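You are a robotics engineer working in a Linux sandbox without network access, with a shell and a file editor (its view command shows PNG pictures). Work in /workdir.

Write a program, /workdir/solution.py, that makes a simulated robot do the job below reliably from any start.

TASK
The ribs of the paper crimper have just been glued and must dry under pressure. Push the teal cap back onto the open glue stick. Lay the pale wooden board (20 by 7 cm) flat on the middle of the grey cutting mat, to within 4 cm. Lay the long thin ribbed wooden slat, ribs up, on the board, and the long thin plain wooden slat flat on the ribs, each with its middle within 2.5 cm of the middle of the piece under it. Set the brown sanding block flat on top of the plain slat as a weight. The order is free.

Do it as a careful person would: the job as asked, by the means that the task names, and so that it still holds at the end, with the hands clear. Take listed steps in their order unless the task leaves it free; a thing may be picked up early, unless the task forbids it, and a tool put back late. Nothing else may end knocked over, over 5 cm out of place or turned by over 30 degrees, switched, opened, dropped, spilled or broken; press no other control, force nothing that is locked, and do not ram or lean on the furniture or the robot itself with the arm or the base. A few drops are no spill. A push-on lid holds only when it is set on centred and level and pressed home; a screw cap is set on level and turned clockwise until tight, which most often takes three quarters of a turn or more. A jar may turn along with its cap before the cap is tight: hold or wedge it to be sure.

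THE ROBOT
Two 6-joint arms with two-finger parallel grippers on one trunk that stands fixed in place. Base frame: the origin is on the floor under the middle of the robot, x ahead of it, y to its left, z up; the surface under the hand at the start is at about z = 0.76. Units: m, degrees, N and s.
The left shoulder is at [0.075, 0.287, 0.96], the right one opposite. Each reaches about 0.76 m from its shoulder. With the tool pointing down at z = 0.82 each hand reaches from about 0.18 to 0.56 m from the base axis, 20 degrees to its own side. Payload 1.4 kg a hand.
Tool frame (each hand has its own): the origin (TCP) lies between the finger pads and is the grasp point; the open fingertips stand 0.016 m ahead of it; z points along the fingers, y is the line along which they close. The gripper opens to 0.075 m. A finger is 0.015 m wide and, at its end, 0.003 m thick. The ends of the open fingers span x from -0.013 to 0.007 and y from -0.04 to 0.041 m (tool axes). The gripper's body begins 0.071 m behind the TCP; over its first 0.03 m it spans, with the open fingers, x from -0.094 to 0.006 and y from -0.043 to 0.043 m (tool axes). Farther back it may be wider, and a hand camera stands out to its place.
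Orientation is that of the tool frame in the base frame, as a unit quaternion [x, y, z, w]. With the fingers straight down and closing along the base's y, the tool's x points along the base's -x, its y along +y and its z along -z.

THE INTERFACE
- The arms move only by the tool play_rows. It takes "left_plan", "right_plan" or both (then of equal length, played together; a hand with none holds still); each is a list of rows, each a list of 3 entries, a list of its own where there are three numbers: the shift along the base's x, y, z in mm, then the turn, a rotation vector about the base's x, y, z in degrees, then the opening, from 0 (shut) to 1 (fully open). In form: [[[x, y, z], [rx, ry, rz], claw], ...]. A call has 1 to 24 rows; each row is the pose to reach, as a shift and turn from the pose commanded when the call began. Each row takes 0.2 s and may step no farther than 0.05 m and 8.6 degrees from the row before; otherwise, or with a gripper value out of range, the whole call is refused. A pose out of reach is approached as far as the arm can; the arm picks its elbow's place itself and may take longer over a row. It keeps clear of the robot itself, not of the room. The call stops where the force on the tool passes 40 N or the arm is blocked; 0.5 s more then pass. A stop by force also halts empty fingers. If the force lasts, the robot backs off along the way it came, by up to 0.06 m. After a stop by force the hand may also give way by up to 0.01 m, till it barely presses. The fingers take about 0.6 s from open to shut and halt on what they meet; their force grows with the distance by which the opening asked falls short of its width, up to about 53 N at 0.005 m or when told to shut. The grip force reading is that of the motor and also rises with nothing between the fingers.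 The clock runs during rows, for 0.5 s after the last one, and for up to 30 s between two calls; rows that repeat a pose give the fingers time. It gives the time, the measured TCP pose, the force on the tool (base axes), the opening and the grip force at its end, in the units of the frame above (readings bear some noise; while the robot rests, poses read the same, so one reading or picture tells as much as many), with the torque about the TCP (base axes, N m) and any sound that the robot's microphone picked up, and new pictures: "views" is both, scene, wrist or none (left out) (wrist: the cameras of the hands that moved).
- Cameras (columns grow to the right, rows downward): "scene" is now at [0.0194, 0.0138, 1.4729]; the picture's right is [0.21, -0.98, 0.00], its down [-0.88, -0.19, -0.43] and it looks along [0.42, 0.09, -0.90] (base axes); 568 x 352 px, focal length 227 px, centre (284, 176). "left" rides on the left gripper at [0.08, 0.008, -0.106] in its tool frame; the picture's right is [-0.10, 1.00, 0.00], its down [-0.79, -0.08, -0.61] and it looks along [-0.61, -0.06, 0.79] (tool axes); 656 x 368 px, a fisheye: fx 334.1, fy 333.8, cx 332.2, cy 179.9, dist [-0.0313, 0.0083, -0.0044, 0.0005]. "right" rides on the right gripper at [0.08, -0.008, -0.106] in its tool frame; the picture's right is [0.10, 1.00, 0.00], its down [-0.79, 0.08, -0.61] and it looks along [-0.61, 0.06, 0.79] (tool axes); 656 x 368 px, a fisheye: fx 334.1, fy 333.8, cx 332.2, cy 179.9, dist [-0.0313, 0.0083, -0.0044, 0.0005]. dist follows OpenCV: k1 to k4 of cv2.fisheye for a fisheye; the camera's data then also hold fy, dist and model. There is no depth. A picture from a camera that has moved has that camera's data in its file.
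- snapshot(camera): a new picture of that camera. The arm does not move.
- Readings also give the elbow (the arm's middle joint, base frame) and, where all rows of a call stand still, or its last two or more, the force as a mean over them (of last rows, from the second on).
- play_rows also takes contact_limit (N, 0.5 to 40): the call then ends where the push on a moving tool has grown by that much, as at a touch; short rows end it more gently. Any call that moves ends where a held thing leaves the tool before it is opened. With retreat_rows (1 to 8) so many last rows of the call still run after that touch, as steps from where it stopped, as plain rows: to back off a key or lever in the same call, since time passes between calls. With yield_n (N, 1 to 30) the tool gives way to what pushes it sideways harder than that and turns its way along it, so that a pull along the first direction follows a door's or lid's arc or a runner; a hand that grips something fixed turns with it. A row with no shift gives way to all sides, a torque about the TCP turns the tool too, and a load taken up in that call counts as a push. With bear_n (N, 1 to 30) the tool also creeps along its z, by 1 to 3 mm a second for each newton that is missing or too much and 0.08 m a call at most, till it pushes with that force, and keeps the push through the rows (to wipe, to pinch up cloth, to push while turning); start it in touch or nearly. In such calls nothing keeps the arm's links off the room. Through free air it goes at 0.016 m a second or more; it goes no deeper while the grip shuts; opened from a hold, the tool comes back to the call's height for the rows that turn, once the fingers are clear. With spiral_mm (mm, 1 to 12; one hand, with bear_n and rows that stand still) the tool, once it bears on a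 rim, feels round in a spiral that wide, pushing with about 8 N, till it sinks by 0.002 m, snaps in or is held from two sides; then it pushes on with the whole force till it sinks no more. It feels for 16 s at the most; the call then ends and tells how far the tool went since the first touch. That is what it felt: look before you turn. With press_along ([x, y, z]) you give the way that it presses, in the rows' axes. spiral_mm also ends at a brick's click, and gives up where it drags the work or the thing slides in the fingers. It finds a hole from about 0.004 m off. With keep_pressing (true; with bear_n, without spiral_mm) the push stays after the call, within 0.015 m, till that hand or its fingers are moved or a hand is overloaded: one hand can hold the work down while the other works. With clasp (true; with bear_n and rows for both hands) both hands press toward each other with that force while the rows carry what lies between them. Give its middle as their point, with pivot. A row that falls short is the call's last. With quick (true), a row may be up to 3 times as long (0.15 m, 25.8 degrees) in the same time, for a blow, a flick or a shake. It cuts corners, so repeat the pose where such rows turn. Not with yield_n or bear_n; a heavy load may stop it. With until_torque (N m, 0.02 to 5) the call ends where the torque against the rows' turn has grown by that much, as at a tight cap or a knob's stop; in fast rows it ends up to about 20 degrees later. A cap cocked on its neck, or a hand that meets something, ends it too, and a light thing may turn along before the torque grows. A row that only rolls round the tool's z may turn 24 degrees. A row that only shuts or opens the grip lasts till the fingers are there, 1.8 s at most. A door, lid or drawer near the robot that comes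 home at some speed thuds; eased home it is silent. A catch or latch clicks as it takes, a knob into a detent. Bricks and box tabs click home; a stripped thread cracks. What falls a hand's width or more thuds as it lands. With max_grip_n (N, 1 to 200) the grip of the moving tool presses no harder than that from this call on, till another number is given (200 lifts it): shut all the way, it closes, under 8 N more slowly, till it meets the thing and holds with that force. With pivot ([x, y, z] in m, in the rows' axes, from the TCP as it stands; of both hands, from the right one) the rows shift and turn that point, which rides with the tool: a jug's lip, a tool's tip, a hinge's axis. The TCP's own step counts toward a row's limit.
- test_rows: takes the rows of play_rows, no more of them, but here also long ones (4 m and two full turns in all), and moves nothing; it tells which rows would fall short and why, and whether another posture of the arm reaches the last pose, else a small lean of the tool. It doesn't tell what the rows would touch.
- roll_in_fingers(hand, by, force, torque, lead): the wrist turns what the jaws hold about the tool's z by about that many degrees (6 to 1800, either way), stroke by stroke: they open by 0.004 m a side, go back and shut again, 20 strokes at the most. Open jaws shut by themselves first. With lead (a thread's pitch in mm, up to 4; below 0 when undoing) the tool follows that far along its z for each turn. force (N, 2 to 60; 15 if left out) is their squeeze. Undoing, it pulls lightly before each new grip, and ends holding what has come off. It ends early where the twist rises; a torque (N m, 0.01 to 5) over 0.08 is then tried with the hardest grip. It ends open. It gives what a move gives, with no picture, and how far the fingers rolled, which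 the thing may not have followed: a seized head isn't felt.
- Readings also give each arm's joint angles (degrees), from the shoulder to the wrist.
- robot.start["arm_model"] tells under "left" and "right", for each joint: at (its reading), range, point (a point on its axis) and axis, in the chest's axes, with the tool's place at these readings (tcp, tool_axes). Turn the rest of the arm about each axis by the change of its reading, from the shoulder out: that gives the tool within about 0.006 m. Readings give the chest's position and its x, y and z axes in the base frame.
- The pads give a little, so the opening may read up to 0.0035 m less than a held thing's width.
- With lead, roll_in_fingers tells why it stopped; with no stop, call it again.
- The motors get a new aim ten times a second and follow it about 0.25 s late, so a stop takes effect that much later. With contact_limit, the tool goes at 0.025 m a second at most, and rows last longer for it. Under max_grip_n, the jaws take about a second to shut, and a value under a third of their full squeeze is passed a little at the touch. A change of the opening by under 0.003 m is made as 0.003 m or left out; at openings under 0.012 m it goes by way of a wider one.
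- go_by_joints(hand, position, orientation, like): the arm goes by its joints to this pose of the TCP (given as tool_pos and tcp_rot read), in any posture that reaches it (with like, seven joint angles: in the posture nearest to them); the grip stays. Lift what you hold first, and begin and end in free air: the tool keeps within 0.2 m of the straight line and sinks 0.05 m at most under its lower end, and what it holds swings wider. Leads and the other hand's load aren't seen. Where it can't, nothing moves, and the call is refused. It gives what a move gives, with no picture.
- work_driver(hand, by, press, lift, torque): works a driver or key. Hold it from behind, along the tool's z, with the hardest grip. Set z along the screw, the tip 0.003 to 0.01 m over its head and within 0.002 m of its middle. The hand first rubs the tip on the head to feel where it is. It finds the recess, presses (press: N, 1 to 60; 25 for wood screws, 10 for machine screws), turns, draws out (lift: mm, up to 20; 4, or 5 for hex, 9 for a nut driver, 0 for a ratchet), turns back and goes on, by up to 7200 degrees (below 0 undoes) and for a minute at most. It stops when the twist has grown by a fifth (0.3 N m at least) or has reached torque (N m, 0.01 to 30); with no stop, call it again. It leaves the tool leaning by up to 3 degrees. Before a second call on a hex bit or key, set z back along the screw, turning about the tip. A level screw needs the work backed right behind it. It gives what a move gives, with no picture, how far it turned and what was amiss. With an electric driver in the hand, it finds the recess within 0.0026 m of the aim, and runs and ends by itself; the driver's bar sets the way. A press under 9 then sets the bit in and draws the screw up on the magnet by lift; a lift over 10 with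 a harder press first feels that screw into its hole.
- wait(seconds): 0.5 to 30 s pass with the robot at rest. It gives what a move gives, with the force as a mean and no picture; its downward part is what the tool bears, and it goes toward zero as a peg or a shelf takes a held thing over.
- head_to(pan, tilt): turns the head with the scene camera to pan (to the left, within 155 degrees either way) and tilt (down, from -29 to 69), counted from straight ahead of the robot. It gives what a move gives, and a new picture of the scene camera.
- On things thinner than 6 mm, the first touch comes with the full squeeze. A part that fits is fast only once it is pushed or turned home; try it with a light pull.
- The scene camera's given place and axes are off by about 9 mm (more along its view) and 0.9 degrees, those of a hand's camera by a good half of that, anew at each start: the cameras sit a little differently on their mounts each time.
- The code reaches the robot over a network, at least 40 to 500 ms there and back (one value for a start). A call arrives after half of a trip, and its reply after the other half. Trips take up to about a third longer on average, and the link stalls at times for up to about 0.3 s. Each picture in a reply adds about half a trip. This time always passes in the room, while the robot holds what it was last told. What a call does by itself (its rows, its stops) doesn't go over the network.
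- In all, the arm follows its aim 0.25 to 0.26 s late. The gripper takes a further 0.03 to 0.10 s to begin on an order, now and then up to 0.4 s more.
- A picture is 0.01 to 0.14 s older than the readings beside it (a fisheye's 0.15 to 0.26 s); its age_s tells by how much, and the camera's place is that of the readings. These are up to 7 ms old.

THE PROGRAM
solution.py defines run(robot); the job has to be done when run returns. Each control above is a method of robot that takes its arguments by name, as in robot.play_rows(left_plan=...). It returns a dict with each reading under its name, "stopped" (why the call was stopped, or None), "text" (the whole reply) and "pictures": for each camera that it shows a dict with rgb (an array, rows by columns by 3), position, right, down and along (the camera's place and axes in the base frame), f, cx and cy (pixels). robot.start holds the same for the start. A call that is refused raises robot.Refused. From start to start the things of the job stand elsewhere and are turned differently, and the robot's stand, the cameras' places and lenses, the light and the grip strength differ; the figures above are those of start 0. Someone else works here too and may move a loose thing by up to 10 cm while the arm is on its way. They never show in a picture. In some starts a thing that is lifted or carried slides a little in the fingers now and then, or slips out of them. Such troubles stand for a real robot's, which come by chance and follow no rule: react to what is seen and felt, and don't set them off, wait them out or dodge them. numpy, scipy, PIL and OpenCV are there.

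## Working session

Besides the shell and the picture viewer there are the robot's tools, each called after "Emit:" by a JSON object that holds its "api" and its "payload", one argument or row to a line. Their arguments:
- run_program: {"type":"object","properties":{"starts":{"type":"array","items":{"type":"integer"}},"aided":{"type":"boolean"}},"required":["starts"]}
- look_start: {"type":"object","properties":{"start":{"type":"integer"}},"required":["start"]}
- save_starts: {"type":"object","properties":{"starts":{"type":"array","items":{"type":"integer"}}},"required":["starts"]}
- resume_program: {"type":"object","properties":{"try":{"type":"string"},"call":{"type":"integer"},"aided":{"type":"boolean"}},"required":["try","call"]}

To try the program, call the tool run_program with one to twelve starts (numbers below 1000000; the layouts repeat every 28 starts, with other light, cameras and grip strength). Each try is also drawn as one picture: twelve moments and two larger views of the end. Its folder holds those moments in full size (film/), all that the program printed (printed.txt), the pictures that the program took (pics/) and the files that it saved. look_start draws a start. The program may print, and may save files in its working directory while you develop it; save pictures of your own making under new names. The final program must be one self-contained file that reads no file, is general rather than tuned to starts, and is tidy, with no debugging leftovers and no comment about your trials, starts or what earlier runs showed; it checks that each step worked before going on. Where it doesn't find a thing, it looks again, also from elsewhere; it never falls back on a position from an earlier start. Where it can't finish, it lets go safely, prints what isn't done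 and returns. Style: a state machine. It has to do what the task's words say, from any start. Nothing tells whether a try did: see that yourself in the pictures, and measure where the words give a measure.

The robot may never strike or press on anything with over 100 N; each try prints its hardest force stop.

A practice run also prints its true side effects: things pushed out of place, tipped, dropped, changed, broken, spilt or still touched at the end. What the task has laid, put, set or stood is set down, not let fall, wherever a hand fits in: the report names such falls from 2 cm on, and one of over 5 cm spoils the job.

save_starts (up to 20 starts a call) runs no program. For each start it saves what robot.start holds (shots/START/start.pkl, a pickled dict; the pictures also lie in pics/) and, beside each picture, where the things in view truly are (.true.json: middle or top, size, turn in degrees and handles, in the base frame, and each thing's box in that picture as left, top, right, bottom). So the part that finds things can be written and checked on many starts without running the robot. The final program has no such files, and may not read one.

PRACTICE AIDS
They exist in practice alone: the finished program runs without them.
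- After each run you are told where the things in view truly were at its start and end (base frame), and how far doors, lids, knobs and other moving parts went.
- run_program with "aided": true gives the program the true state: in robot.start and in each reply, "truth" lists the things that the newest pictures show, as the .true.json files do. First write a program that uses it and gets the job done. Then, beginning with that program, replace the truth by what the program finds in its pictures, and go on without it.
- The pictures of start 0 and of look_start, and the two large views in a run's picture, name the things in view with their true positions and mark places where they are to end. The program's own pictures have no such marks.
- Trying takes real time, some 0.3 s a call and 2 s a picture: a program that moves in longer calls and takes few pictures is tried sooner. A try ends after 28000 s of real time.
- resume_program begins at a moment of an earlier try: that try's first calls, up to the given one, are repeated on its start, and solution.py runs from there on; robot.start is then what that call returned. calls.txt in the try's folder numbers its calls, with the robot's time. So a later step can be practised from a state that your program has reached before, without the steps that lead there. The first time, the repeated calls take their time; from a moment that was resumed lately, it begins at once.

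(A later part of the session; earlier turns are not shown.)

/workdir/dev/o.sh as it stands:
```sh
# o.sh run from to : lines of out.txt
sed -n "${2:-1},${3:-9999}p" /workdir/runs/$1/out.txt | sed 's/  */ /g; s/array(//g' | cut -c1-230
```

Emit:
{"api": "run_program", "payload": {
  "starts": [38,41,34,39,42,43,44,45,46,47,48,49],
  "aided": true
}}

```text
start 38: the program ran to its end; ended at 444 s after 215 calls; force stops 0; side effects: none; picture: runs/020_start38/film.png
truly, at the start (base frame, m): glue stick middle [0.385, 0.021, 0.806], turned 3.0 degrees; scrap board middle [0.491, -0.085, 0.768], turned -142.0 degrees; cutting mat top [0.482, 0.054, 0.762], turned -45.0 degrees; three-rib crimper slat middle [0.692, -0.052, 0.762], turned 45.0 degrees; spare slat middle [0.314, 0.242, 0.762], turned 45.0 degrees; sanding block middle [0.566, 0.131, 0.777], turned 176.0 degrees; glue stick cap middle [0.297, 0.014, 0.774], turned -45.0 degrees; cutting mat middle [0.482, 0.054, 0.761], turned -45.0 degrees
truly, at the end (base frame, m): glue stick middle [0.386, 0.021, 0.806], turned 3.0 degrees; scrap board middle [0.481, 0.041, 0.768], turned -69.0 degrees; cutting mat top [0.482, 0.054, 0.762], turned -45.0 degrees; three-rib crimper slat middle [0.481, 0.043, 0.776], turned 110.0 degrees; spare slat middle [0.483, 0.039, 0.78], turned -70.0 degrees; sanding block middle [0.482, 0.041, 0.797], turned 110.0 degrees; glue stick cap middle [0.386, 0.021, 0.844], turned -75.0 degrees
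truly, parts that move: pen button slides from 0 (shut) to 5 (open) mm: -0 at the start, -0 to -0 on the way, -0 at the end; spring clamp arm turns from 0 (shut) to 36 (open) degrees: -0 at the start, -0 to -0 on the way, -0 at the end; spring clamp arm turns from 0 (shut) to 36 (open) degrees: -0 at the start, -0 to -0 on the way, -0 at the end; spring clamp arm turns from 0 (shut) to 36 (open) degrees: -0 at the start, -0 to -0 on the way, -0 at the end
Done: the cap is on, and the board, both slats and the block are stacked on the mat.

start 41: the program ran to its end; ended at 1199 s after 514 calls; force stops 0; side effects: none; picture: runs/020_start41/film.png
truly, at the start (base frame, m): glue stick middle [0.349, 0.069, 0.806], turned -72.0 degrees; scrap board middle [0.388, -0.141, 0.768], turned -15.0 degrees; cutting mat top [0.446, 0.019, 0.762], turned -45.0 degrees; three-rib crimper slat middle [0.704, -0.146, 0.762], turned 45.0 degrees; spare slat middle [0.245, 0.104, 0.762], turned 45.0 degrees; sanding block middle [0.469, 0.089, 0.777], turned 142.0 degrees; glue stick cap middle [0.262, -0.021, 0.774], turned -45.0 degrees; cutting mat middle [0.446, 0.019, 0.761], turned -45.0 degrees; pen button middle [0.576, -0.409, 0.767], slid to -0.0 (shut 0.0, open 0.005); ballpoint pen middle [0.63, -0.37, 0.768], turned -144.0 degrees
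truly, at the end (base frame, m): glue stick middle [0.35, 0.069, 0.806], turned -72.0 degrees; scrap board middle [0.444, 0.025, 0.768], turned 30.0 degrees; cutting mat top [0.447, 0.018, 0.762], turned -45.0 degrees; three-rib crimper slat middle [0.448, 0.048, 0.776], turned 20.0 degrees; spare slat middle [0.451, 0.026, 0.779], turned -150.0 degrees; sanding block middle [0.453, 0.022, 0.795], turned -150.0 degrees; pen button middle [0.576, -0.409, 0.767], slid to -0.0 (shut 0.0, open 0.005); glue stick cap middle [0.35, 0.069, 0.844], turned -105.0 degrees; finished prop bag middle [0.601, 0.531, 0.783]
truly, parts that move: pen button slides from 0 (shut) to 5 (open) mm: -0 at the start, -0 to -0 on the way, -0 at the end; spring clamp arm turns from 0 (shut) to 36 (open) degrees: -0 at the start, -0 to -0 on the way, -0 at the end; spring clamp arm turns from 0 (shut) to 36 (open) degrees: -0 at the start, -0 to -0 on the way, -0 at the end; spring clamp arm turns from 0 (shut) to 36 (open) degrees: -0 at the start, -0 to -0 on the way, -0 at the end
CARRY: there is no way to carry the plain slat
CARRY: there is no way to carry the plain slat
SET_DOWN: the ribbed slat has been moved
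Done: the cap is on, and the board, both slats and the block are stacked on the mat.

start 34: the program ran to its end; ended at 442 s after 212 calls; force stops 0; side effects: none; picture: runs/020_start34/film.png
truly, at the start (base frame, m): glue stick middle [0.316, -0.077, 0.806], turned -98.0 degrees; scrap board middle [0.46, -0.238, 0.768], turned -107.0 degrees; cutting mat top [0.482, -0.088, 0.762], turned -45.0 degrees; three-rib crimper slat middle [0.577, -0.325, 0.762], turned 45.0 degrees; spare slat middle [0.369, 0.075, 0.762], turned 45.0 degrees; sanding block middle [0.564, -0.045, 0.777], turned 40.0 degrees; glue stick cap middle [0.297, -0.127, 0.774], turned -45.0 degrees; cutting mat middle [0.482, -0.088, 0.761], turned -45.0 degrees
truly, at the end (base frame, m): glue stick middle [0.316, -0.077, 0.806], turned -98.0 degrees; scrap board middle [0.468, -0.1, 0.768], turned -50.0 degrees; cutting mat top [0.481, -0.088, 0.762], turned -45.0 degrees; three-rib crimper slat middle [0.469, -0.098, 0.776], turned -50.0 degrees; spare slat middle [0.47, -0.099, 0.78], turned 130.0 degrees; sanding block middle [0.469, -0.097, 0.797], turned -49.0 degrees; glue stick cap middle [0.316, -0.077, 0.844], turned 16.0 degrees; cutting mat middle [0.481, -0.088, 0.761], turned -45.0 degrees
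truly, parts that move: pen button slides from 0 (shut) to 5 (open) mm: -0 at the start, -0 to -0 on the way, -0 at the end; spring clamp arm turns from 0 (shut) to 36 (open) degrees: -0 at the start, -0 to -0 on the way, -0 at the end; spring clamp arm turns from 0 (shut) to 36 (open) degrees: -0 at the start, -0 to -0 on the way, -0 at the end; spring clamp arm turns from 0 (shut) to 36 (open) degrees: -0 at the start, -0 to -0 on the way, -0 at the end
Done: the cap is on, and the board, both slats and the block are stacked on the mat.

start 39: the program ran to its end; ended at 407 s after 207 calls; force stops 0; side effects: none; picture: runs/020_start39/film.png
truly, at the start (base frame, m): glue stick middle [0.351, -0.095, 0.806], turned -158.0 degrees; scrap board middle [0.492, -0.116, 0.768], turned 32.0 degrees; cutting mat top [0.482, -0.017, 0.762], turned -45.0 degrees; three-rib crimper slat middle [0.705, -0.091, 0.762], turned 45.0 degrees; spare slat middle [0.337, 0.185, 0.762], turned 45.0 degrees; sanding block middle [0.467, 0.074, 0.777], turned -96.0 degrees; glue stick cap middle [0.297, -0.057, 0.774], turned -45.0 degrees; cutting mat middle [0.482, -0.017, 0.761], turned -45.0 degrees; ballpoint pen middle [0.665, -0.406, 0.768], turned -144.0 degrees
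truly, at the end (base frame, m): glue stick middle [0.351, -0.095, 0.806], turned -158.0 degrees; scrap board middle [0.462, -0.036, 0.768], turned -10.0 degrees; three-rib crimper slat middle [0.463, -0.035, 0.776], turned -10.0 degrees; spare slat middle [0.465, -0.036, 0.78], turned -10.0 degrees; sanding block middle [0.462, -0.035, 0.797], turned -10.0 degrees; glue stick cap middle [0.351, -0.095, 0.844], turned -120.0 degrees
truly, parts that move: pen button slides from 0 (shut) to 5 (open) mm: -0 at the start, -0 to -0 on the way, -0 at the end; spring clamp arm turns from 0 (shut) to 36 (open) degrees: -0 at the start, -0 to -0 on the way, -0 at the end; spring clamp arm turns from 0 (shut) to 36 (open) degrees: -0 at the start, -0 to -0 on the way, -0 at the end; spring clamp arm turns from 0 (shut) to 36 (open) degrees: -0 at the start, -0 to -0 on the way, -0 at the end
Done: the cap is on, and the board, both slats and the block are stacked on the mat.

start 42: the program ran to its end; ended at 530 s after 239 calls; force stops 0; side effects: none; picture: runs/020_start42/film.png
truly, at the start (base frame, m): glue stick middle [0.415, 0.029, 0.806], turned -59.0 degrees; scrap board middle [0.494, -0.153, 0.768], turned -112.0 degrees; cutting mat top [0.517, 0.019, 0.762], turned -45.0 degrees; three-rib crimper slat middle [0.772, -0.161, 0.762], turned 45.0 degrees; spare slat middle [0.43, 0.228, 0.762], turned 45.0 degrees; sanding block middle [0.602, 0.157, 0.777], turned 83.0 degrees; glue stick cap middle [0.332, -0.021, 0.774], turned -45.0 degrees; cutting mat middle [0.517, 0.019, 0.761], turned -45.0 degrees
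truly, at the end (base frame, m): glue stick middle [0.415, 0.029, 0.806], turned -59.0 degrees; scrap board middle [0.517, 0.02, 0.768], turned -81.0 degrees; cutting mat top [0.517, 0.019, 0.762], turned -45.0 degrees; three-rib crimper slat middle [0.518, 0.02, 0.776], turned 99.0 degrees; spare slat middle [0.519, 0.019, 0.78], turned -80.0 degrees; sanding block middle [0.518, 0.02, 0.797], turned 100.0 degrees; glue stick cap middle [0.415, 0.029, 0.844], turned -108.0 degrees
truly, parts that move: pen button slides from 0 (shut) to 5 (open) mm: -0 at the start, -0 to -0 on the way, -0 at the end; spring clamp arm turns from 0 (shut) to 36 (open) degrees: -0 at the start, -0 to -0 on the way, -0 at the end; spring clamp arm turns from 0 (shut) to 36 (open) degrees: -0 at the start, -0 to -0 on the way, -0 at the end; spring clamp arm turns from 0 (shut) to 36 (open) degrees: -0 at the start, -0 to -0 on the way, -0 at the end
Done: the cap is on, and the board, both slats and the block are stacked on the mat.

start 43: the program ran to its end; ended at 544 s after 233 calls; force stops 0; side effects: none; picture: runs/020_start43/film.png
truly, at the start (base frame, m): glue stick middle [0.449, 0.151, 0.806], turned 60.0 degrees; scrap board middle [0.507, -0.051, 0.768], turned -148.0 degrees; cutting mat top [0.517, 0.019, 0.762], turned -45.0 degrees; three-rib crimper slat middle [0.739, -0.04, 0.762], turned 45.0 degrees; spare slat middle [0.392, 0.202, 0.762], turned 45.0 degrees; sanding block middle [0.591, 0.169, 0.777], turned 145.0 degrees; glue stick cap middle [0.332, -0.021, 0.774], turned -45.0 degrees; cutting mat middle [0.517, 0.019, 0.761], turned -45.0 degrees
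truly, at the end (base frame, m): glue stick middle [0.449, 0.151, 0.806], turned 60.0 degrees; scrap board middle [0.517, 0.019, 0.768], turned -180.0 degrees; cutting mat top [0.517, 0.019, 0.762], turned -45.0 degrees; three-rib crimper slat middle [0.519, 0.022, 0.776], turned 1.0 degrees; spare slat middle [0.519, 0.021, 0.78], turned 0.0 degrees; sanding block middle [0.517, 0.022, 0.797], turned -180.0 degrees; glue stick cap middle [0.449, 0.151, 0.844], turned -44.0 degrees
truly, parts that move: pen button slides from 0 (shut) to 5 (open) mm: -0 at the start, -0 to -0 on the way, -0 at the end; spring clamp arm turns from 0 (shut) to 36 (open) degrees: -0 at the start, -0 to -0 on the way, -0 at the end; spring clamp arm turns from 0 (shut) to 36 (open) degrees: -0 at the start, -0 to -0 on the way, -0 at the end; spring clamp arm turns from 0 (shut) to 36 (open) degrees: -0 at the start, -0 to -0 on the way, -0 at the end
Done: the cap is on, and the board, both slats and the block are stacked on the mat.

start 44: the program ran to its end; ended at 620 s after 257 calls; force stops 0; side effects: none; picture: runs/020_start44/film.png
truly, at the start (base frame, m): glue stick middle [0.47, -0.025, 0.806], turned 40.0 degrees; scrap board middle [0.51, -0.166, 0.768], turned 33.0 degrees; cutting mat top [0.517, -0.052, 0.762], turned -45.0 degrees; three-rib crimper slat middle [0.707, -0.151, 0.762], turned 45.0 degrees; spare slat middle [0.354, 0.139, 0.762], turned 45.0 degrees; sanding block middle [0.503, 0.082, 0.777], turned 144.0 degrees; glue stick cap middle [0.332, -0.092, 0.774], turned -45.0 degrees; cutting mat middle [0.517, -0.052, 0.761], turned -45.0 degrees
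truly, at the end (base frame, m): glue stick middle [0.46, 0.01, 0.806], turned 40.0 degrees; scrap board middle [0.525, -0.059, 0.768], turned 10.0 degrees; three-rib crimper slat middle [0.526, -0.06, 0.776], turned 10.0 degrees; spare slat middle [0.526, -0.061, 0.78], turned 10.0 degrees; sanding block middle [0.528, -0.062, 0.797], turned -169.0 degrees; glue stick cap middle [0.46, 0.01, 0.844], turned 1.0 degrees
truly, parts that move: pen button slides from 0 (shut) to 5 (open) mm: -0 at the start, -0 to -0 on the way, -0 at the end; spring clamp arm turns from 0 (shut) to 36 (open) degrees: -0 at the start, -0 to -0 on the way, -0 at the end; spring clamp arm turns from 0 (shut) to 36 (open) degrees: -0 at the start, -0 to -0 on the way, -0 at the end; spring clamp arm turns from 0 (shut) to 36 (open) degrees: -0 at the start, -0 to -0 on the way, -0 at the end
Done: the cap is on, and the board, both slats and the block are stacked on the mat.

start 45: the program ran to its end; ended at 459 s after 216 calls; force stops 0; side effects: none; picture: runs/020_start45/film.png
truly, at the start (base frame, m): glue stick middle [0.399, -0.004, 0.806], turned 69.0 degrees; scrap board middle [0.506, -0.175, 0.768], turned 81.0 degrees; cutting mat top [0.482, -0.088, 0.762], turned -45.0 degrees; three-rib crimper slat middle [0.663, -0.356, 0.762], turned 45.0 degrees; spare slat middle [0.298, 0.026, 0.762], turned 45.0 degrees; sanding block middle [0.505, 0.064, 0.777], turned 106.0 degrees; glue stick cap middle [0.297, -0.127, 0.774], turned -45.0 degrees; cutting mat middle [0.482, -0.088, 0.761], turned -45.0 degrees
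truly, at the end (base frame, m): glue stick middle [0.399, -0.004, 0.806], turned 69.0 degrees; scrap board middle [0.47, -0.098, 0.768], turned 1.0 degrees; three-rib crimper slat middle [0.47, -0.096, 0.776], turned 1.0 degrees; spare slat middle [0.473, -0.098, 0.78], turned -180.0 degrees; sanding block middle [0.469, -0.096, 0.797], turned -180.0 degrees; glue stick cap middle [0.399, -0.004, 0.844], turned 1.0 degrees; cutting mat middle [0.482, -0.088, 0.761], turned -45.0 degrees
truly, parts that move: pen button slides from 0 (shut) to 5 (open) mm: -0 at the start, -0 to -0 on the way, -0 at the end; spring clamp arm turns from 0 (shut) to 36 (open) degrees: -0 at the start, -0 to -0 on the way, -0 at the end; spring clamp arm turns from 0 (shut) to 36 (open) degrees: -0 at the start, -0 to -0 on the way, -0 at the end; spring clamp arm turns from 0 (shut) to 36 (open) degrees: -0 at the start, -0 to -0 on the way, -0 at the end
Done: the cap is on, and the board, both slats and the block are stacked on the mat.

start 46: the program ran to its end; ended at 756 s after 315 calls; force stops 0; side effects: none; picture: runs/020_start46/film.png
truly, at the start (base frame, m): glue stick middle [0.365, -0.133, 0.806], turned 143.0 degrees; scrap board middle [0.474, -0.162, 0.768], turned 61.0 degrees; cutting mat top [0.482, -0.017, 0.762], turned -45.0 degrees; three-rib crimper slat middle [0.598, -0.275, 0.762], turned 45.0 degrees; spare slat middle [0.312, 0.153, 0.762], turned 45.0 degrees; sanding block middle [0.487, 0.012, 0.777], turned 45.0 degrees; glue stick cap middle [0.297, -0.057, 0.774], turned -45.0 degrees; cutting mat middle [0.482, -0.017, 0.761], turned -45.0 degrees; ballpoint pen middle [0.665, -0.406, 0.768], turned -144.0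 degrees
truly, at the end (base frame, m): glue stick middle [0.365, -0.133, 0.806], turned 143.0 degrees; scrap board middle [0.467, -0.016, 0.768], turned -9.0 degrees; cutting mat top [0.482, -0.017, 0.762], turned -45.0 degrees; three-rib crimper slat middle [0.467, -0.017, 0.776], turned -9.0 degrees; spare slat middle [0.464, -0.016, 0.78], turned -9.0 degrees; sanding block middle [0.464, -0.016, 0.797], turned -9.0 degrees; glue stick cap middle [0.365, -0.133, 0.844], turned -45.0 degrees
truly, parts that move: pen button slides from 0 (shut) to 5 (open) mm: -0 at the start, -0 to -0 on the way, -0 at the end; spring clamp arm turns from 0 (shut) to 36 (open) degrees: -0 at the start, -0 to -0 on the way, -0 at the end; spring clamp arm turns from 0 (shut) to 36 (open) degrees: -0 at the start, -0 to -0 on the way, -0 at the end; spring clamp arm turns from 0 (shut) to 36 (open) degrees: -0 at the start, -0 to -0 on the way, -0 at the end
CARRY: the right arm was stopped: stopped in row 9 (right hand): the held thing left the tool; the commanded pose is now the measured one
CARRY: the right arm was stopped: stopped in row 5 (right hand): the held thing left the tool; the commanded pose is now the measured one
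Done: the cap is on, and the board, both slats and the block are stacked on the mat.

start 47: the program ran to its end; ended at 592 s after 279 calls; force stops 0; side effects: none; picture: runs/020_start47/film.png
truly, at the start (base frame, m): glue stick middle [0.429, 0.032, 0.806], turned 13.0 degrees; scrap board middle [0.471, -0.089, 0.768], turned 83.0 degrees; cutting mat top [0.482, -0.017, 0.762], turned -45.0 degrees; three-rib crimper slat middle [0.66, -0.308, 0.762], turned 45.0 degrees; spare slat middle [0.363, 0.177, 0.762], turned 45.0 degrees; sanding block middle [0.542, 0.138, 0.777], turned 39.0 degrees; glue stick cap middle [0.297, -0.057, 0.774], turned -45.0 degrees; cutting mat middle [0.482, -0.017, 0.761], turned -45.0 degrees; ballpoint pen middle [0.665, -0.406, 0.768], turned -144.0 degrees
truly, at the end (base frame, m): glue stick middle [0.429, 0.069, 0.806], turned 17.0 degrees; scrap board middle [0.479, -0.01, 0.768], turned -1.0 degrees; cutting mat top [0.482, -0.017, 0.762], turned -45.0 degrees; three-rib crimper slat middle [0.479, -0.011, 0.776], turned -1.0 degrees; spare slat middle [0.482, -0.012, 0.78], turned -1.0 degrees; sanding block middle [0.482, -0.013, 0.797], turned 0.0 degrees; glue stick cap middle [0.429, 0.069, 0.844], turned -56.0 degrees; pen button middle [0.612, -0.445, 0.767], slid to -0.0 (shut 0.0, open 0.005)
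truly, parts that move: pen button slides from 0 (shut) to 5 (open) mm: -0 at the start, -0 to -0 on the way, -0 at the end; spring clamp arm turns from 0 (shut) to 36 (open) degrees: -0 at the start, -0 to -0 on the way, -0 at the end; spring clamp arm turns from 0 (shut) to 36 (open) degrees: -0 at the start, -0 to -0 on the way, -0 at the end; spring clamp arm turns from 0 (shut) to 36 (open) degrees: -0 at the start, -0 to -0 on the way, -0 at the end
Done: the cap is on, and the board, both slats and the block are stacked on the mat.

start 48: the program ran to its end; ended at 436 s after 210 calls; force stops 0; side effects: none; picture: runs/020_start48/film.png
truly, at the start (base frame, m): glue stick middle [0.359, 0.035, 0.806], turned 52.0 degrees; scrap board middle [0.415, -0.085, 0.768], turned 164.0 degrees; cutting mat top [0.479, -0.002, 0.762], turned -90.0 degrees; three-rib crimper slat middle [0.542, -0.309, 0.762], turned 0.0 degrees; spare slat middle [0.388, 0.274, 0.762], turned 0.0 degrees; sanding block middle [0.573, 0.077, 0.777], turned 113.0 degrees; glue stick cap middle [0.32, 0.1, 0.774], turned -90.0 degrees; cutting mat middle [0.479, -0.002, 0.761], turned -90.0 degrees; pen button middle [0.268, -0.397, 0.767], slid to -0.0 (shut 0.0, open 0.005); ballpoint pen middle [0.333, -0.407, 0.768], turned 171.0 degrees
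truly, at the end (base frame, m): glue stick middle [0.359, 0.035, 0.806], turned 52.0 degrees; scrap board middle [0.475, -0.005, 0.768], turned 129.0 degrees; cutting mat top [0.479, -0.002, 0.762], turned -90.0 degrees; three-rib crimper slat middle [0.477, -0.005, 0.776], turned -51.0 degrees; spare slat middle [0.478, -0.005, 0.78], turned -51.0 degrees; sanding block middle [0.475, -0.004, 0.797], turned 129.0 degrees; pen button middle [0.268, -0.397, 0.767], slid to -0.0 (shut 0.0, open 0.005); ballpoint pen middle [0.333, -0.407, 0.768], turned 171.0 degrees; pink bag print middle [0.437, -0.551, 0.771], its own corners [[0.257, -0.733, 0.76], [0.671, -0.653, 0.76], [0.616, -0.369, 0.76], [0.202, -0.449, 0.76]], 100% lying open; glue stick cap middle [0.359, 0.035, 0.844], turned -92.0 degrees
truly, parts that move: pen button slides from 0 (shut) to 5 (open) mm: -0 at the start, -0 to -0 on the way, -0 at the end; spring clamp arm turns from 0 (shut) to 36 (open) degrees: -0 at the start, -0 to -0 on the way, -0 at the end; spring clamp arm turns from 0 (shut) to 36 (open) degrees: -0 at the start, -0 to -0 on the way, -0 at the end; spring clamp arm turns from 0 (shut) to 36 (open) degrees: -0 at the start, -0 to -0 on the way, -0 at the end
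Done: the cap is on, and the board, both slats and the block are stacked on the mat.

start 49: the program ran to its end; ended at 594 s after 255 calls; force stops 0; side effects: none; picture: runs/020_start49/film.png
truly, at the start (base frame, m): glue stick middle [0.49, 0.066, 0.806], turned -94.0 degrees; scrap board middle [0.458, -0.155, 0.768], turned -2.0 degrees; cutting mat top [0.517, 0.019, 0.762], turned -45.0 degrees; three-rib crimper slat middle [0.73, -0.042, 0.762], turned 45.0 degrees; spare slat middle [0.373, 0.265, 0.762], turned 45.0 degrees; sanding block middle [0.588, 0.063, 0.777], turned -138.0 degrees; glue stick cap middle [0.332, -0.021, 0.774], turned -45.0 degrees; cutting mat middle [0.517, 0.019, 0.761], turned -45.0 degrees
truly, at the end (base frame, m): glue stick middle [0.49, 0.066, 0.806], turned -94.0 degrees; scrap board middle [0.517, -0.008, 0.768], turned 60.0 degrees; cutting mat top [0.517, 0.019, 0.762], turned -45.0 degrees; three-rib crimper slat middle [0.517, -0.007, 0.776], turned 60.0 degrees; spare slat middle [0.519, -0.006, 0.78], turned 60.0 degrees; sanding block middle [0.517, -0.008, 0.797], turned -120.0 degrees
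truly, parts that move: pen button slides from 0 (shut) to 5 (open) mm: -0 at the start, -0 to -0 on the way, -0 at the end; spring clamp arm turns from 0 (shut) to 36 (open) degrees: -0 at the start, -0 to -0 on the way, -0 at the end; spring clamp arm turns from 0 (shut) to 36 (open) degrees: -0 at the start, -0 to -0 on the way, -0 at the end
Done: the cap is on, and the board, both slats and the block are stacked on the mat.
```

```bash
cd /workdir; grep -n '^==\|^!!\|HEARD\|disturbed\|placed' runs/020_start41/out.txt | sed 's/  */ /g; s/array(//g' | cut -c1-220
```

```text
4:== cap right tilt 14 lean 0 off -3 cost 0.1 [ 0.26 -0.032 0.762] -46 -> [0.349 0.057 0.832] -105 8s t=45 call 11
15: HEARD/STOP press_cap snap None 139.4 [[-0.3, -0.9, -0.1]), [-1.5, -1.8, 8.9])] [0.075, 0.0246]
19: placed (target-true) [0. 0.1 0. 0. 0. ]
20:== sanding block left tilt 14 lean 0 off -3 cost 0.9 [0.469 0.073 0.762] -39 -> [0.478 0.163 0.762] -61 259s t=155 call 65
30: placed (target-true) [-0.9 -0.3 0. 0. 0. ]
31:== board right tilt 14 lean 0 off -3 cost 0.0 [ 0.385 -0.154 0.762] -15 -> [0.446 0.005 0.762] 30 3s t=257 call 103
41: placed (target-true) [ 0.5 0.9 0. -0.1 0. ]
42:== ribbed slat right tilt 35 lean 0 off -66 cost 1.8 [ 0.699 -0.163 0.76 ] 44 -> [0.445 0.004 0.774] 30 12s t=320 call 136
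54: placed (target-true) [-2.4 -0.3 0.5 -0.2 0. ]
55:== plain slat left tilt 8 lean 0 off 57 cost 0.8 [0.245 0.094 0.76 ] -136 -> [0.445 0.005 0.779] -150 17s t=394 call 174
61:!! carry Trouble('there is no way to carry the plain slat') call 193
64:== plain slat left tilt 8 lean 0 off 57 cost 0.9 [0.246 0.093 0.76 ] -136 -> [0.446 0.006 0.779] -150 23s t=475 call 205
70:!! carry Trouble('there is no way to carry the plain slat') call 223
73:== plain slat left tilt 20 lean 0 off -19 cost 0.2 [0.244 0.091 0.76 ] -136 -> [0.446 0.006 0.779] 30 5s t=561 call 237
75: disturbed [('plain slat', 13)]
76:== plain slat left tilt 20 lean 0 off -4 cost 0.2 [0.251 0.085 0.76 ] -134 -> [0.446 0.006 0.779] 30 8s t=581 call 242
79: disturbed [('plain slat', 31)]
80:== plain slat left tilt 20 lean 0 off -34 cost 0.4 [0.234 0.092 0.76 ] -129 -> [0.446 0.006 0.779] 30 9s t=601 call 249
91:!! set_down Trouble('the ribbed slat has been moved') call 281
94:== ribbed slat left tilt -0 lean 0 off -31 cost 0.7 [0.445 0.038 0.774] 2 -> [0.446 0.005 0.774] 30 10s t=725 call 296
105: placed (target-true) [-1.6 -1.8 0.5 0.7 0. ]
106:== ribbed slat right tilt 14 lean 0 off -3 cost 0.8 [0.445 0.008 0.774] 29 -> [ 0.495 -0.071 0.762] 29 12s t=807 call 334
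116: placed (target-true) [-1.4 -0.3 0.5 0. 0. ]
117:== board left tilt 14 lean 0 off -3 cost 0.1 [0.444 0.014 0.762] 28 -> [0.446 0.005 0.762] 30 1s t=880 call 366
126: placed (target-true) [-0.3 -1.5 0. -0.3 0. ]
127:== ribbed slat right tilt 14 lean 0 off -3 cost 0.1 [ 0.496 -0.07 0.762] 29 -> [0.446 0.006 0.774] 30 2s t=940 call 396
138: placed (target-true) [-1.7 -2.8 0.5 -0.2 0. ]
139:== plain slat left tilt 20 lean 0 off -19 cost 0.3 [0.245 0.11 0.76 ] -129 -> [0.446 0.009 0.779] 30 8s t=1011 call 433
153: placed (target-true) [4.8 1.7 1.5 0.9 6. ]
154:== sanding block left tilt 14 lean 0 off -3 cost 0.0 [0.476 0.163 0.762] -61 -> [0.451 0.012 0.782] 29 3s t=1119 call 479
164: placed (target-true) [-1.4 -3.7 2. -0.2 6. ]
```

View /workdir/runs/020_start41/film.png

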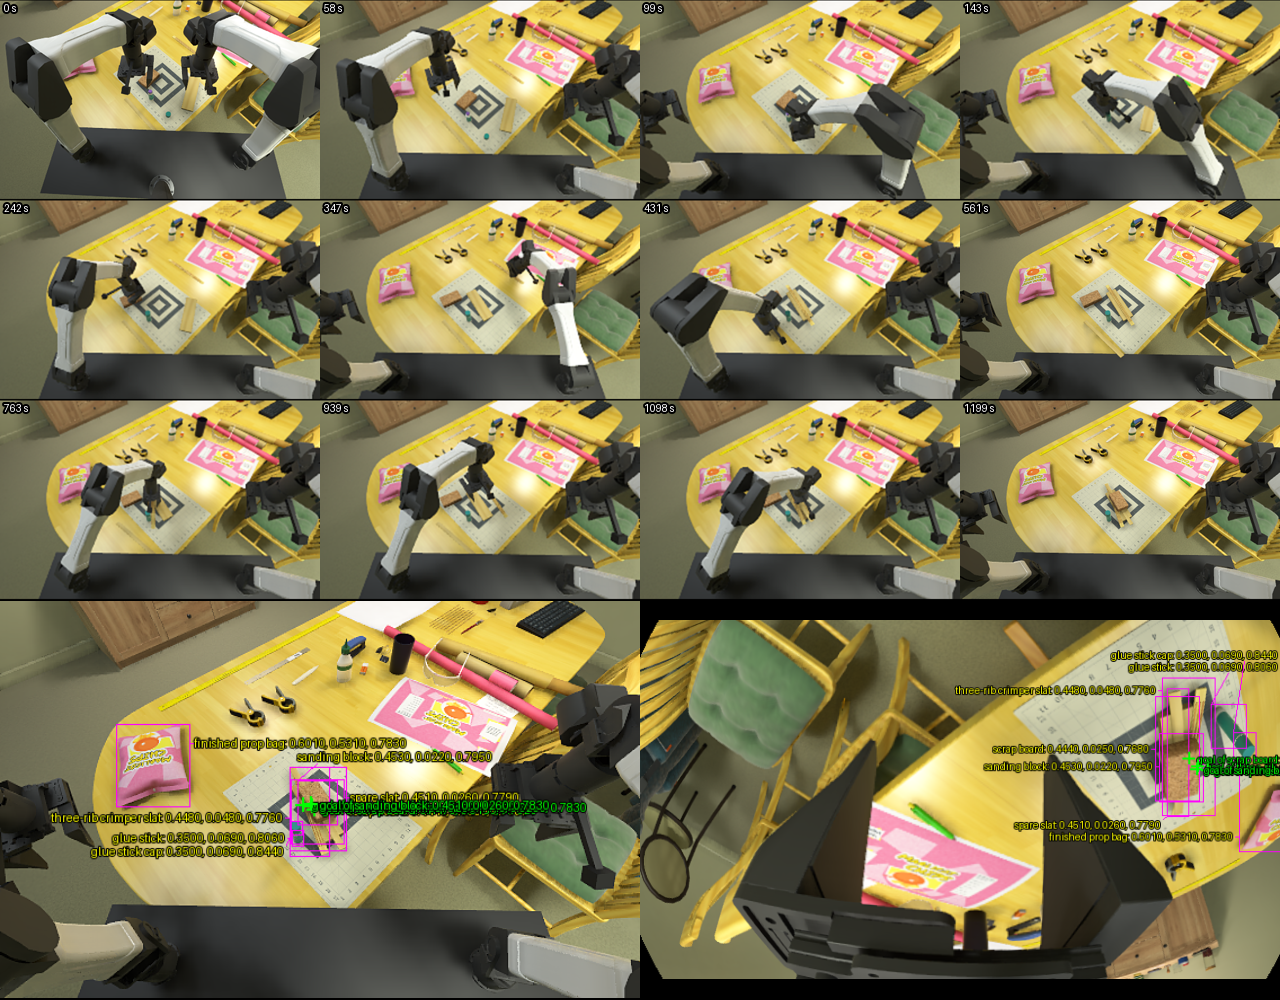

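```bash
cd /workdir && sh dev/o.sh 020_start41 55 170; cat dev/show.py dev/v_held.py dev/lib.py
```

```text
== plain slat left tilt 8 lean 0 off 57 cost 0.8 [0.245 0.094 0.76 ] -136 -> [0.445 0.005 0.779] -150 17s t=394 call 174
 look 37 l appro 307/307 j1.3 *plain [ 0.5 0.7 -0.5 -0. 0. ] 
 look 38 l appro 201/202 j1.4 *plain [ 0.2 0.6 -0.5 -0.1 0. ] 
 touch [-0.2 -0. 0.7] aim depth -7.3 F [-0.2 0.1 8. ]
 look 39 l grasp 143/144 j0.6 *plain [-0.1 0. -3.1 0.6 0. ] op18.4 
 look 40 l carry 306/306 j1.7 *plain [ 2.1 0.5 -0.2 -0.5 25. ] op18.2 
!! carry Trouble('there is no way to carry the plain slat') call 193
 touch [-2.3 -0.6 -6.2] aim depth -13.2 F [-1.2 0.6 5.3]
 look 41 s surve *plain [ 2.3 1.3 -0.5 -0.1 0. ] 
== plain slat left tilt 8 lean 0 off 57 cost 0.9 [0.246 0.093 0.76 ] -136 -> [0.446 0.006 0.779] -150 23s t=475 call 205
 look 42 l appro 304/305 j0.4 *plain [ 0.5 0.9 -0.5 0.1 0. ] 
 look 43 l appro 208/209 j1.1 *plain [-0.5 0.8 -0.5 0.2 0. ] 
 touch [-0.5 0.2 0.4] aim depth -7.2 F [-0.3 0.8 7.2]
 look 44 l grasp 146/147 j0.7 *plain [1. 1.1 0.3 0.2 0. ] op18.4 
 look 45 l carry 278/278 j0.9 *plain [ 3.3 1. -0.3 -0.5 23. ] op18.2 
!! carry Trouble('there is no way to carry the plain slat') call 223
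 touch [-4.6 -3.8 19.5] aim depth -12.6 F [-1. 2.2 26.7]
 look 46 s surve *plain [ 0.2 6.9 -51.5 -0.8 27. ] 
== plain slat left tilt 20 lean 0 off -19 cost 0.2 [0.244 0.091 0.76 ] -136 -> [0.446 0.006 0.779] 30 5s t=561 call 237
 look 47 l appro 227/238 j1.4 ~plain 13 *plain [ -0.2 0.6 -50.5 -0.1 27. ] 
 disturbed [('plain slat', 13)]
== plain slat left tilt 20 lean 0 off -4 cost 0.2 [0.251 0.085 0.76 ] -134 -> [0.446 0.006 0.779] 30 8s t=581 call 242
 look 48 l appro 228/244 j0.2 *plain [ -0.2 1.3 -50.5 -0.3 27. ] 
 look 49 l appro 57/57 j1.4 ~plain 31 *plain [-16.6 -0.3 -0.5 -1.2 0. ] 
 disturbed [('plain slat', 31)]
== plain slat left tilt 20 lean 0 off -34 cost 0.4 [0.234 0.092 0.76 ] -129 -> [0.446 0.006 0.779] 30 9s t=601 call 249
 look 50 l appro 253/256 j0.8 *plain [-16.6 0.1 -0.5 -0.7 0. ] 
 look 51 l appro 98/99 j0.8 *plain [-16.6 0.2 -0.5 -0.3 0. ] 
 touch [-0.4 -0.2 -0.2] aim depth -6.8 F [-2.7 0.1 7.3]
 look 52 l grasp 101/104 j1.0 *plain [-15.4 -0.2 -2.4 -0.4 0. ] op18.4 
 look 53 l carry 212/213 j1.2 *plain [-10.8 -0.2 -6. -0.2 21. ] op18.4 
 look 54 l carry 228/229 j0.2 *plain [-10.7 0.1 -5.5 -0.4 21. ] op18.4 
 look 55 l carry 299/299 j1.1 *plain [-10. -0.1 -5.8 0.2 20. ] op18.4 
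 look 56 l carry 278/281 j1.3 *plain [-10. -0.4 -4.8 -0. 19. ] op18.4 
 look 57 l carry 267/278 j1.9 *plain [-10.8 -0.5 -4.3 -0.2 17. ] op18.4 
 look 58 l set_d 250/277 j0.9 *plain [-10.6 -0.3 -6.4 0.1 7. ] ribbed[ -8. -26. -11. 10. 7.] op18.4 ['ribbed slat']
!! set_down Trouble('the ribbed slat has been moved') call 281
 touch [-3.3 -0.8 -1.6] aim depth -8.7 F [-1.9 1.4 5.6]
 look 59 s surve *plain [-20.8 -1. -0.5 0.7 0. ] ~ribbed100 
== ribbed slat left tilt -0 lean 0 off -31 cost 0.7 [0.445 0.038 0.774] 2 -> [0.446 0.005 0.774] 30 10s t=725 call 296
 look 60 l appro 298/320 j0.6 plain [-21. -1. -1. 1. 0.] *ribbed[-0.8 0. 0.5 0.2 0. ] 
 look 61 l appro 244/251 j1.3 plain [-21. -1. -1. 1. 0.] *ribbed[-0.8 0. 0.5 0.2 0. ] 
 touch [ 1.5 -0. -0.7] aim depth -9.7 F [-0.9 0.2 2.2]
 look 62 l grasp 193/196 j0.9 ~board8 plain [-21. -1. -1. 1. 0.] *ribbed[-2.5 -0.1 -0.7 0.3 1. ] op18.4 
 look 63 l carry 277/290 j1.0 ~plain 22 *ribbed[-1.6 0.7 -0.1 -0.3 0. ] op18.4 
 look 64 l carry 228/242 j1.4 *ribbed[-1.9 0.6 0.2 -0.5 1. ] op18.4 
 look 65 l set_d 225/235 j0.7 *ribbed[-2.4 0.1 0. 0. 0. ] op18.4 
 touch [-0.2 -0.4 0.4] aim depth -10.0 F [ 1.9 -1.1 2.7]
 look 66 l relea 216/228 j0.8 *ribbed[-1.6 0.5 0.5 -0.2 0. ] 
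 look 67 l relea 260/273 j1.4 *ribbed[-1. 0.7 0.5 -0.3 0. ] 
 placed (target-true) [-1.6 -1.8 0.5 0.7 0. ]
== ribbed slat right tilt 14 lean 0 off -3 cost 0.8 [0.445 0.008 0.774] 29 -> [ 0.495 -0.071 0.762] 29 12s t=807 call 334
 look 68 r appro 280/290 j0.9 *ribbed[-0.6 0.7 0.5 -0.3 0. ] 
 look 69 r appro 214/222 j0.6 *ribbed[-0.3 0.6 0.5 -0.4 0. ] 
 touch [ 0.7 0.1 -0.2] aim depth -10.2 F [0.4 1.3 3.3]
 look 70 r grasp 224/225 j1.1 *ribbed[-0.8 0.2 0.2 -0.4 1. ] op18.4 
 look 71 r carry 136/142 j1.0 *ribbed[-0.5 0. -0.1 0.1 0. ] op18.4 
 look 72 r set_d 125/130 j0.3 *ribbed[-0.9 0.2 0.3 0.1 1. ] op18.4 
 touch [-0.4 0.4 0.5] aim depth -10.2 F [-3.3 -0.9 2. ]
 look 73 r relea 176/179 j0.8 *ribbed[-0.7 0.1 0.5 0.1 0. ] 
 look 74 r relea 275/276 j1.3 *ribbed[-0.6 0.1 0.5 -0. 0. ] 
 placed (target-true) [-1.4 -0.3 0.5 0. 0. ]
== board left tilt 14 lean 0 off -3 cost 0.1 [0.444 0.014 0.762] 28 -> [0.446 0.005 0.762] 30 1s t=880 call 366
 look 75 l appro 223/235 j0.4 *board[-0.8 0.7 0. -0.3 0. ] 
 look 76 l appro 188/197 j0.3 *board[-0.9 0.7 0. -0.2 0. ] 
 look 77 l grasp 139/139 j1.5 *board[-1.1 0.2 -0.4 -0.2 1. ] op59.1 
 look 78 l carry 146/146 j0.8 *board[-1.3 -0.1 -0.2 -0.2 0. ] op59.1 
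 look 79 l set_d 148/149 j0.7 *board[-0.7 0.8 0.1 -0.2 0. ] op59.1 
 touch [-0.1 0.8 -0.4] aim depth -9.9 F [-1.9 1.8 2.2]
 look 80 l relea 176/184 j0.9 *board[-0.2 -0.4 0. -0.2 0. ] 
 look 81 l relea 228/241 j1.8 *board[-0.1 -0.2 0. -0.2 0. ] 
 placed (target-true) [-0.3 -1.5 0. -0.3 0. ]
== ribbed slat right tilt 14 lean 0 off -3 cost 0.1 [ 0.496 -0.07 0.762] 29 -> [0.446 0.006 0.774] 30 2s t=940 call 396
 look 82 r appro 268/268 j1.4 *ribbed[ 0.3 -0.2 0.5 0. 0. ] 
 look 83 r appro 188/192 j1.8 *ribbed[ 0.5 -0.1 0.5 0.1 0. ] 
 touch [ 1.5 0.7 -0.7] aim depth -10.2 F [4.3 2.7 3.5]
 look 84 r grasp 135/141 j1.1 *ribbed[ 0.2 -0.6 0.2 -0.1 1. ] op18.2 
 look 85 r carry 157/164 j1.0 *ribbed[ 0.5 -0.4 0.4 0.1 1. ] op18.2 
 look 86 r carry 227/232 j0.7 *ribbed[ 0.4 -0.4 0.4 -0.4 0. ] op18.2 
 look 87 r set_d 230/232 j0.5 *ribbed[-0.3 -0.8 0.7 -0.2 0. ] op18.2 
 touch [1.4 1. 1.1] aim depth -10.2 F [-1.8 -1.3 2.8]
 look 88 r relea 219/228 j0.8 *ribbed[-0.3 -1.2 0.5 -0.1 0. ] 
 look 89 r relea 248/258 j1.7 *ribbed[ 0.2 -1.1 0.5 -0.1 0. ] 
 placed (target-true) [-1.7 -2.8 0.5 -0.2 0. ]
== plain slat left tilt 20 lean 0 off -19 cost 0.3 [0.245 0.11 0.76 ] -129 -> [0.446 0.009 0.779] 30 8s t=1011 call 433
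 look 90 l appro 280/281 j1.0 *plain [-0.2 -0.9 -0.5 -0.1 0. ] 
 look 91 l appro 109/110 j1.2 *plain [-0.2 -1.3 -0.5 -0.3 0. ] 
 touch [ 0.8 0.3 -0.4] aim depth -6.8 F [-0.1 -0.5 6.2]
 look 92 l grasp 100/103 j0.5 *plain [ 0. -1.4 -2.6 -0.2 1. ] op18.4 
 look 93 l carry 211/212 j0.7 *plain [ 3.6 -0.6 -0.1 0.1 20. ] op18.4 
 look 94 l carry 291/291 j1.4 *plain [ 2.9 -1. -0.1 -0.1 20. ] op18.4 
 look 95 l carry 275/276 j1.6 *plain [ 2.9 -0.5 0.3 0.5 20. ] op18.4 
 look 96 l carry 259/260 j3.0 *plain [ 2.7 -0.6 0.1 0.6 19. ] op18.4 
 look 97 l carry 260/270 j1.2 *plain [ 2.8 0.3 -0.3 0.1 17. ] op18.4 
 look 98 l set_d 259/266 j1.0 *plain [ 2.5 0.7 -0.6 -0.2 7. ] ribbed[ -9. -20. -9. 10. 6.] op18.4 
 touch [ 2.1 -3.1 -0.8] aim depth -11.9 F [ 0.9 -0.2 2. ]
 look 99 l relea 249/256 j1.0 ~plain 9 *plain [-1.5 0.1 1.5 -0.2 6. ] ribbed[ -9. -24. 0. 11. 0.] 
 look 100 l relea 265/280 j0.9 *plain [-1.1 -0.1 1.5 -0.2 6. ] ribbed[ -9. -24. 0. 11. 0.] 
 placed (target-true) [4.8 1.7 1.5 0.9 6. ]
== sanding block left tilt 14 lean 0 off -3 cost 0.0 [0.476 0.163 0.762] -61 -> [0.451 0.012 0.782] 29 3s t=1119 call 479
 look 101 l appro 277/281 j1.3 *sandin[-0.9 0. 0. 0.2 0. ] plain [-1. -0. 1. -0. 6.] ribbed[ -9. -24. 0. 11. 0.] 
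 look 102 l appro 247/247 j1.2 *sandin[ 0.1 -0. 0. 0.3 0. ] plain [-1. -0. 1. -0. 6.] ribbed[ -9. -24. 0. 11. 0.] 
 look 103 l grasp 187/189 j0.5 *sandin[-0.8 -0.6 -0.5 0.2 1. ] plain [-1. -0. 1. -0. 6.] ribbed[ -9. -24. 0. 11. 0.] op61.4 
 look 104 l carry 240/241 j1.7 *sandin[-0.9 0.4 -0.5 -0.1 0. ] plain [-1. -0. 1. -0. 6.] ribbed[ -9. -24. 0. 11. 0.] op61.4 
 look 105 l carry 230/239 j0.6 *sandin[-0.3 0.4 -0.6 0. 0. ] plain [-1. -0. 1. -0. 6.] ribbed[ -9. -24. 0. 11. 0.] op61.4 
 look 106 l set_d 217/223 j1.4 *sandin[-0.6 0.5 -0.5 -0.4 0. ] plain [-1. -0. 1. -0. 6.] ribbed[ -9. -24. 0. 11. 0.] op61.4 
 touch [ 0.1 0.1 -0.8] aim depth -10.0 F [-0.7 -0.7 1.7]
 look 107 l relea 255/265 j1.3 *sandin[ 1. -0.8 2. -0.5 6. ] plain [-1. -0. 1. -0. 6.] ribbed[ -9. -24. 0. 11. 0.] 
 look 108 l relea 286/300 j1.3 *sandin[ 0.2 -0.4 2. -0.4 6. ] plain [-1. 1. 1. 0. 6.] ribbed[ -9. -24. 0. 11. 0.] 
 placed (target-true) [-1.4 -3.7 2. -0.2 6. ]
 look 109 s confi *sandin[ 0.2 -0.4 2. -0.4 6. ] plain [-1. 1. 1. 0. 6.] ribbed[ -9. -24. 0. 11. 0.] 
end t=1198 call 514
import sys,pickle,cv2,numpy as np
# show.py cols scale crop(x0,y0,x1,y1|-) run:idx,idx ...
cols=int(sys.argv[1]); sc=float(sys.argv[2]); ims=[]
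for spec in sys.argv[4:]:
  run,idx=spec.split(':'); L=pickle.load(open(f'/workdir/runs/{run}/log.pkl','rb'))
  for k in idx.split(','):
    e=L[int(k)]; im=cv2.imdecode(np.frombuffer(e['pic']['rgb'],np.uint8),1)
    big=np.zeros((368,656,3),np.uint8); big[:im.shape[0],:im.shape[1]]=im; im=big
    if sys.argv[3]!='-': x0,y0,x1,y1=map(int,sys.argv[3].split(',')); im=im[y0:y1,x0:x1]
    im=cv2.resize(im,None,fx=sc,fy=sc,interpolation=cv2.INTER_CUBIC if sc>1 else cv2.INTER_AREA); cv2.putText(im,f'{run[9:]}:{k} {e["tag"]}',(4,14),0,.5,(255,0,0),1); ims.append(im)
while len(ims)%cols: ims.append(ims[0]*0)
cv2.imwrite('/tmp/m.png',np.vstack([np.hstack(ims[i:i+cols]) for i in range(0,len(ims),cols)])[...,::-1])
exec(open('/workdir/dev/lib.py').read())
ims=[]
for spec in sys.argv[1:]:
  run,ks=spec.split(':'); L=log(run)
  for k in map(int,ks.split(',')):
    e=L[k]; S,v,held=restore(e); p,_=truth_of(held.name,e); p=Pose(p.p-(.089 if held.name==STICK.name else held.height)/2*Z,p.R)
    im=big(e,1); im=cv2.resize(im,None,fx=2,fy=2,interpolation=cv2.INTER_CUBIC); px=v.project(p.apply(outline(held,p.inverse().apply(v.pose.p))[0])); dots(im,px[v.shows(px)],(255,0,0),2); ims.append(im[:600,400:950])
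save(ims,len(ims))
import sys,json,pickle,time,glob
exec(''.join(open(f).read() for f in sorted(glob.glob('/workdir/src/[a-g]_*.py'))))
np.set_printoptions(precision=3,suppress=True,linewidth=200)
NAMES={'scrap board':BOARD,'three-rib crimper slat':RIBBED,'spare slat':PLAIN,'sanding block':BLOCK,'glue stick':STICK,'glue stick cap':CAP}
def log(run): return pickle.load(open(f'/workdir/runs/{run}/log.pkl','rb'))
def pic(e):
    p=dict(e['pic']); p['rgb']=cv2.imdecode(np.frombuffer(p['rgb'],np.uint8),1); return p
def view(e):
    v=View(pic(e))
    if 'pose' in e: v.pose=Pose(*e['pose'])
    return v
def true_mat(e):
    t=e['T']['cutting mat']; return level_pose(*t['centre'][:2],MAT_TOP,t['yaw'])
def true_scene(e):
    out={}
    for n,th in NAMES.items():
        if n in e['T']:
            t=e['T'][n]; z=t['centre'][2]-(.089 if th is STICK else th.height)/2
            out[th.name]=th.at(level_pose(*t['centre'][:2],z,t['yaw']))
    return out
def dots(im,px,col,sc):
    for p in px.reshape(-1,2):
        if np.all(abs(p)<3000): cv2.circle(im,tuple(int(round(c)) for c in (p+.5)*sc*4-2),3,col,-1,cv2.LINE_AA,2)
def big(e,sc): return cv2.resize(pic(e)['rgb'],None,fx=sc,fy=sc,interpolation=cv2.INTER_CUBIC)
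def save(ims,cols,path='/tmp/m.png'):
    h=max(i.shape[0] for i in ims); w=max(i.shape[1] for i in ims)
    ims=[cv2.copyMakeBorder(i,0,h-i.shape[0],0,w-i.shape[1],0) for i in ims]
    while len(ims)%cols: ims.append(ims[0]*0)
    cv2.imwrite(path,np.vstack([np.hstack(ims[i:i+cols]) for i in range(0,len(ims),cols)])[...,::-1])
def restore(e):
    """Sight state before the picture, the prepared view, the held thing"""
    S=Sight(None); S.mat=Pose(*e['mat']); S.capped=e['capped']; S.doubted=set(e['doubted']); S.whites=dict(e['whites'])
    S.scene={n:KINDS[n].at(Pose(*p)) for n,p in e['scene'].items()}
    v=view(e); v.hidden=np.unpackbits(e['hidden'])[:v.light.size].reshape(v.light.shape).astype(np.float32)
    held=e['held'] and KINDS[e['held'][0]].at(Pose(*e['tool'])@Pose(*e['held'][1:]).inverse())
    S.balance(v,e['cam'],S.things(held)); return S,v,held
def truth_of(name,e):
    k=next(k for k,v in NAMES.items() if v.name==name); mat=Pose(*e['mat']); t=e['T'][k]; tm=true_mat(e)
    return mat@level_pose(0,0,0,round((tm.yaw-mat.yaw)/180)*180)@tm.inverse()@level_pose(*t['centre'],t['yaw']),t.get('tilt',0)
def err_of(th,e):
    p,tilt=truth_of(th.name,e); c=th.pose.apply([0,0,(.089 if th.name==STICK.name else th.height)/2])
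    return np.r_[(c-p.p)@(np.eye(3) if th.round else p.R)*1e3,0 if th.round else wrap(th.pose.yaw-p.yaw,180),tilt]
```

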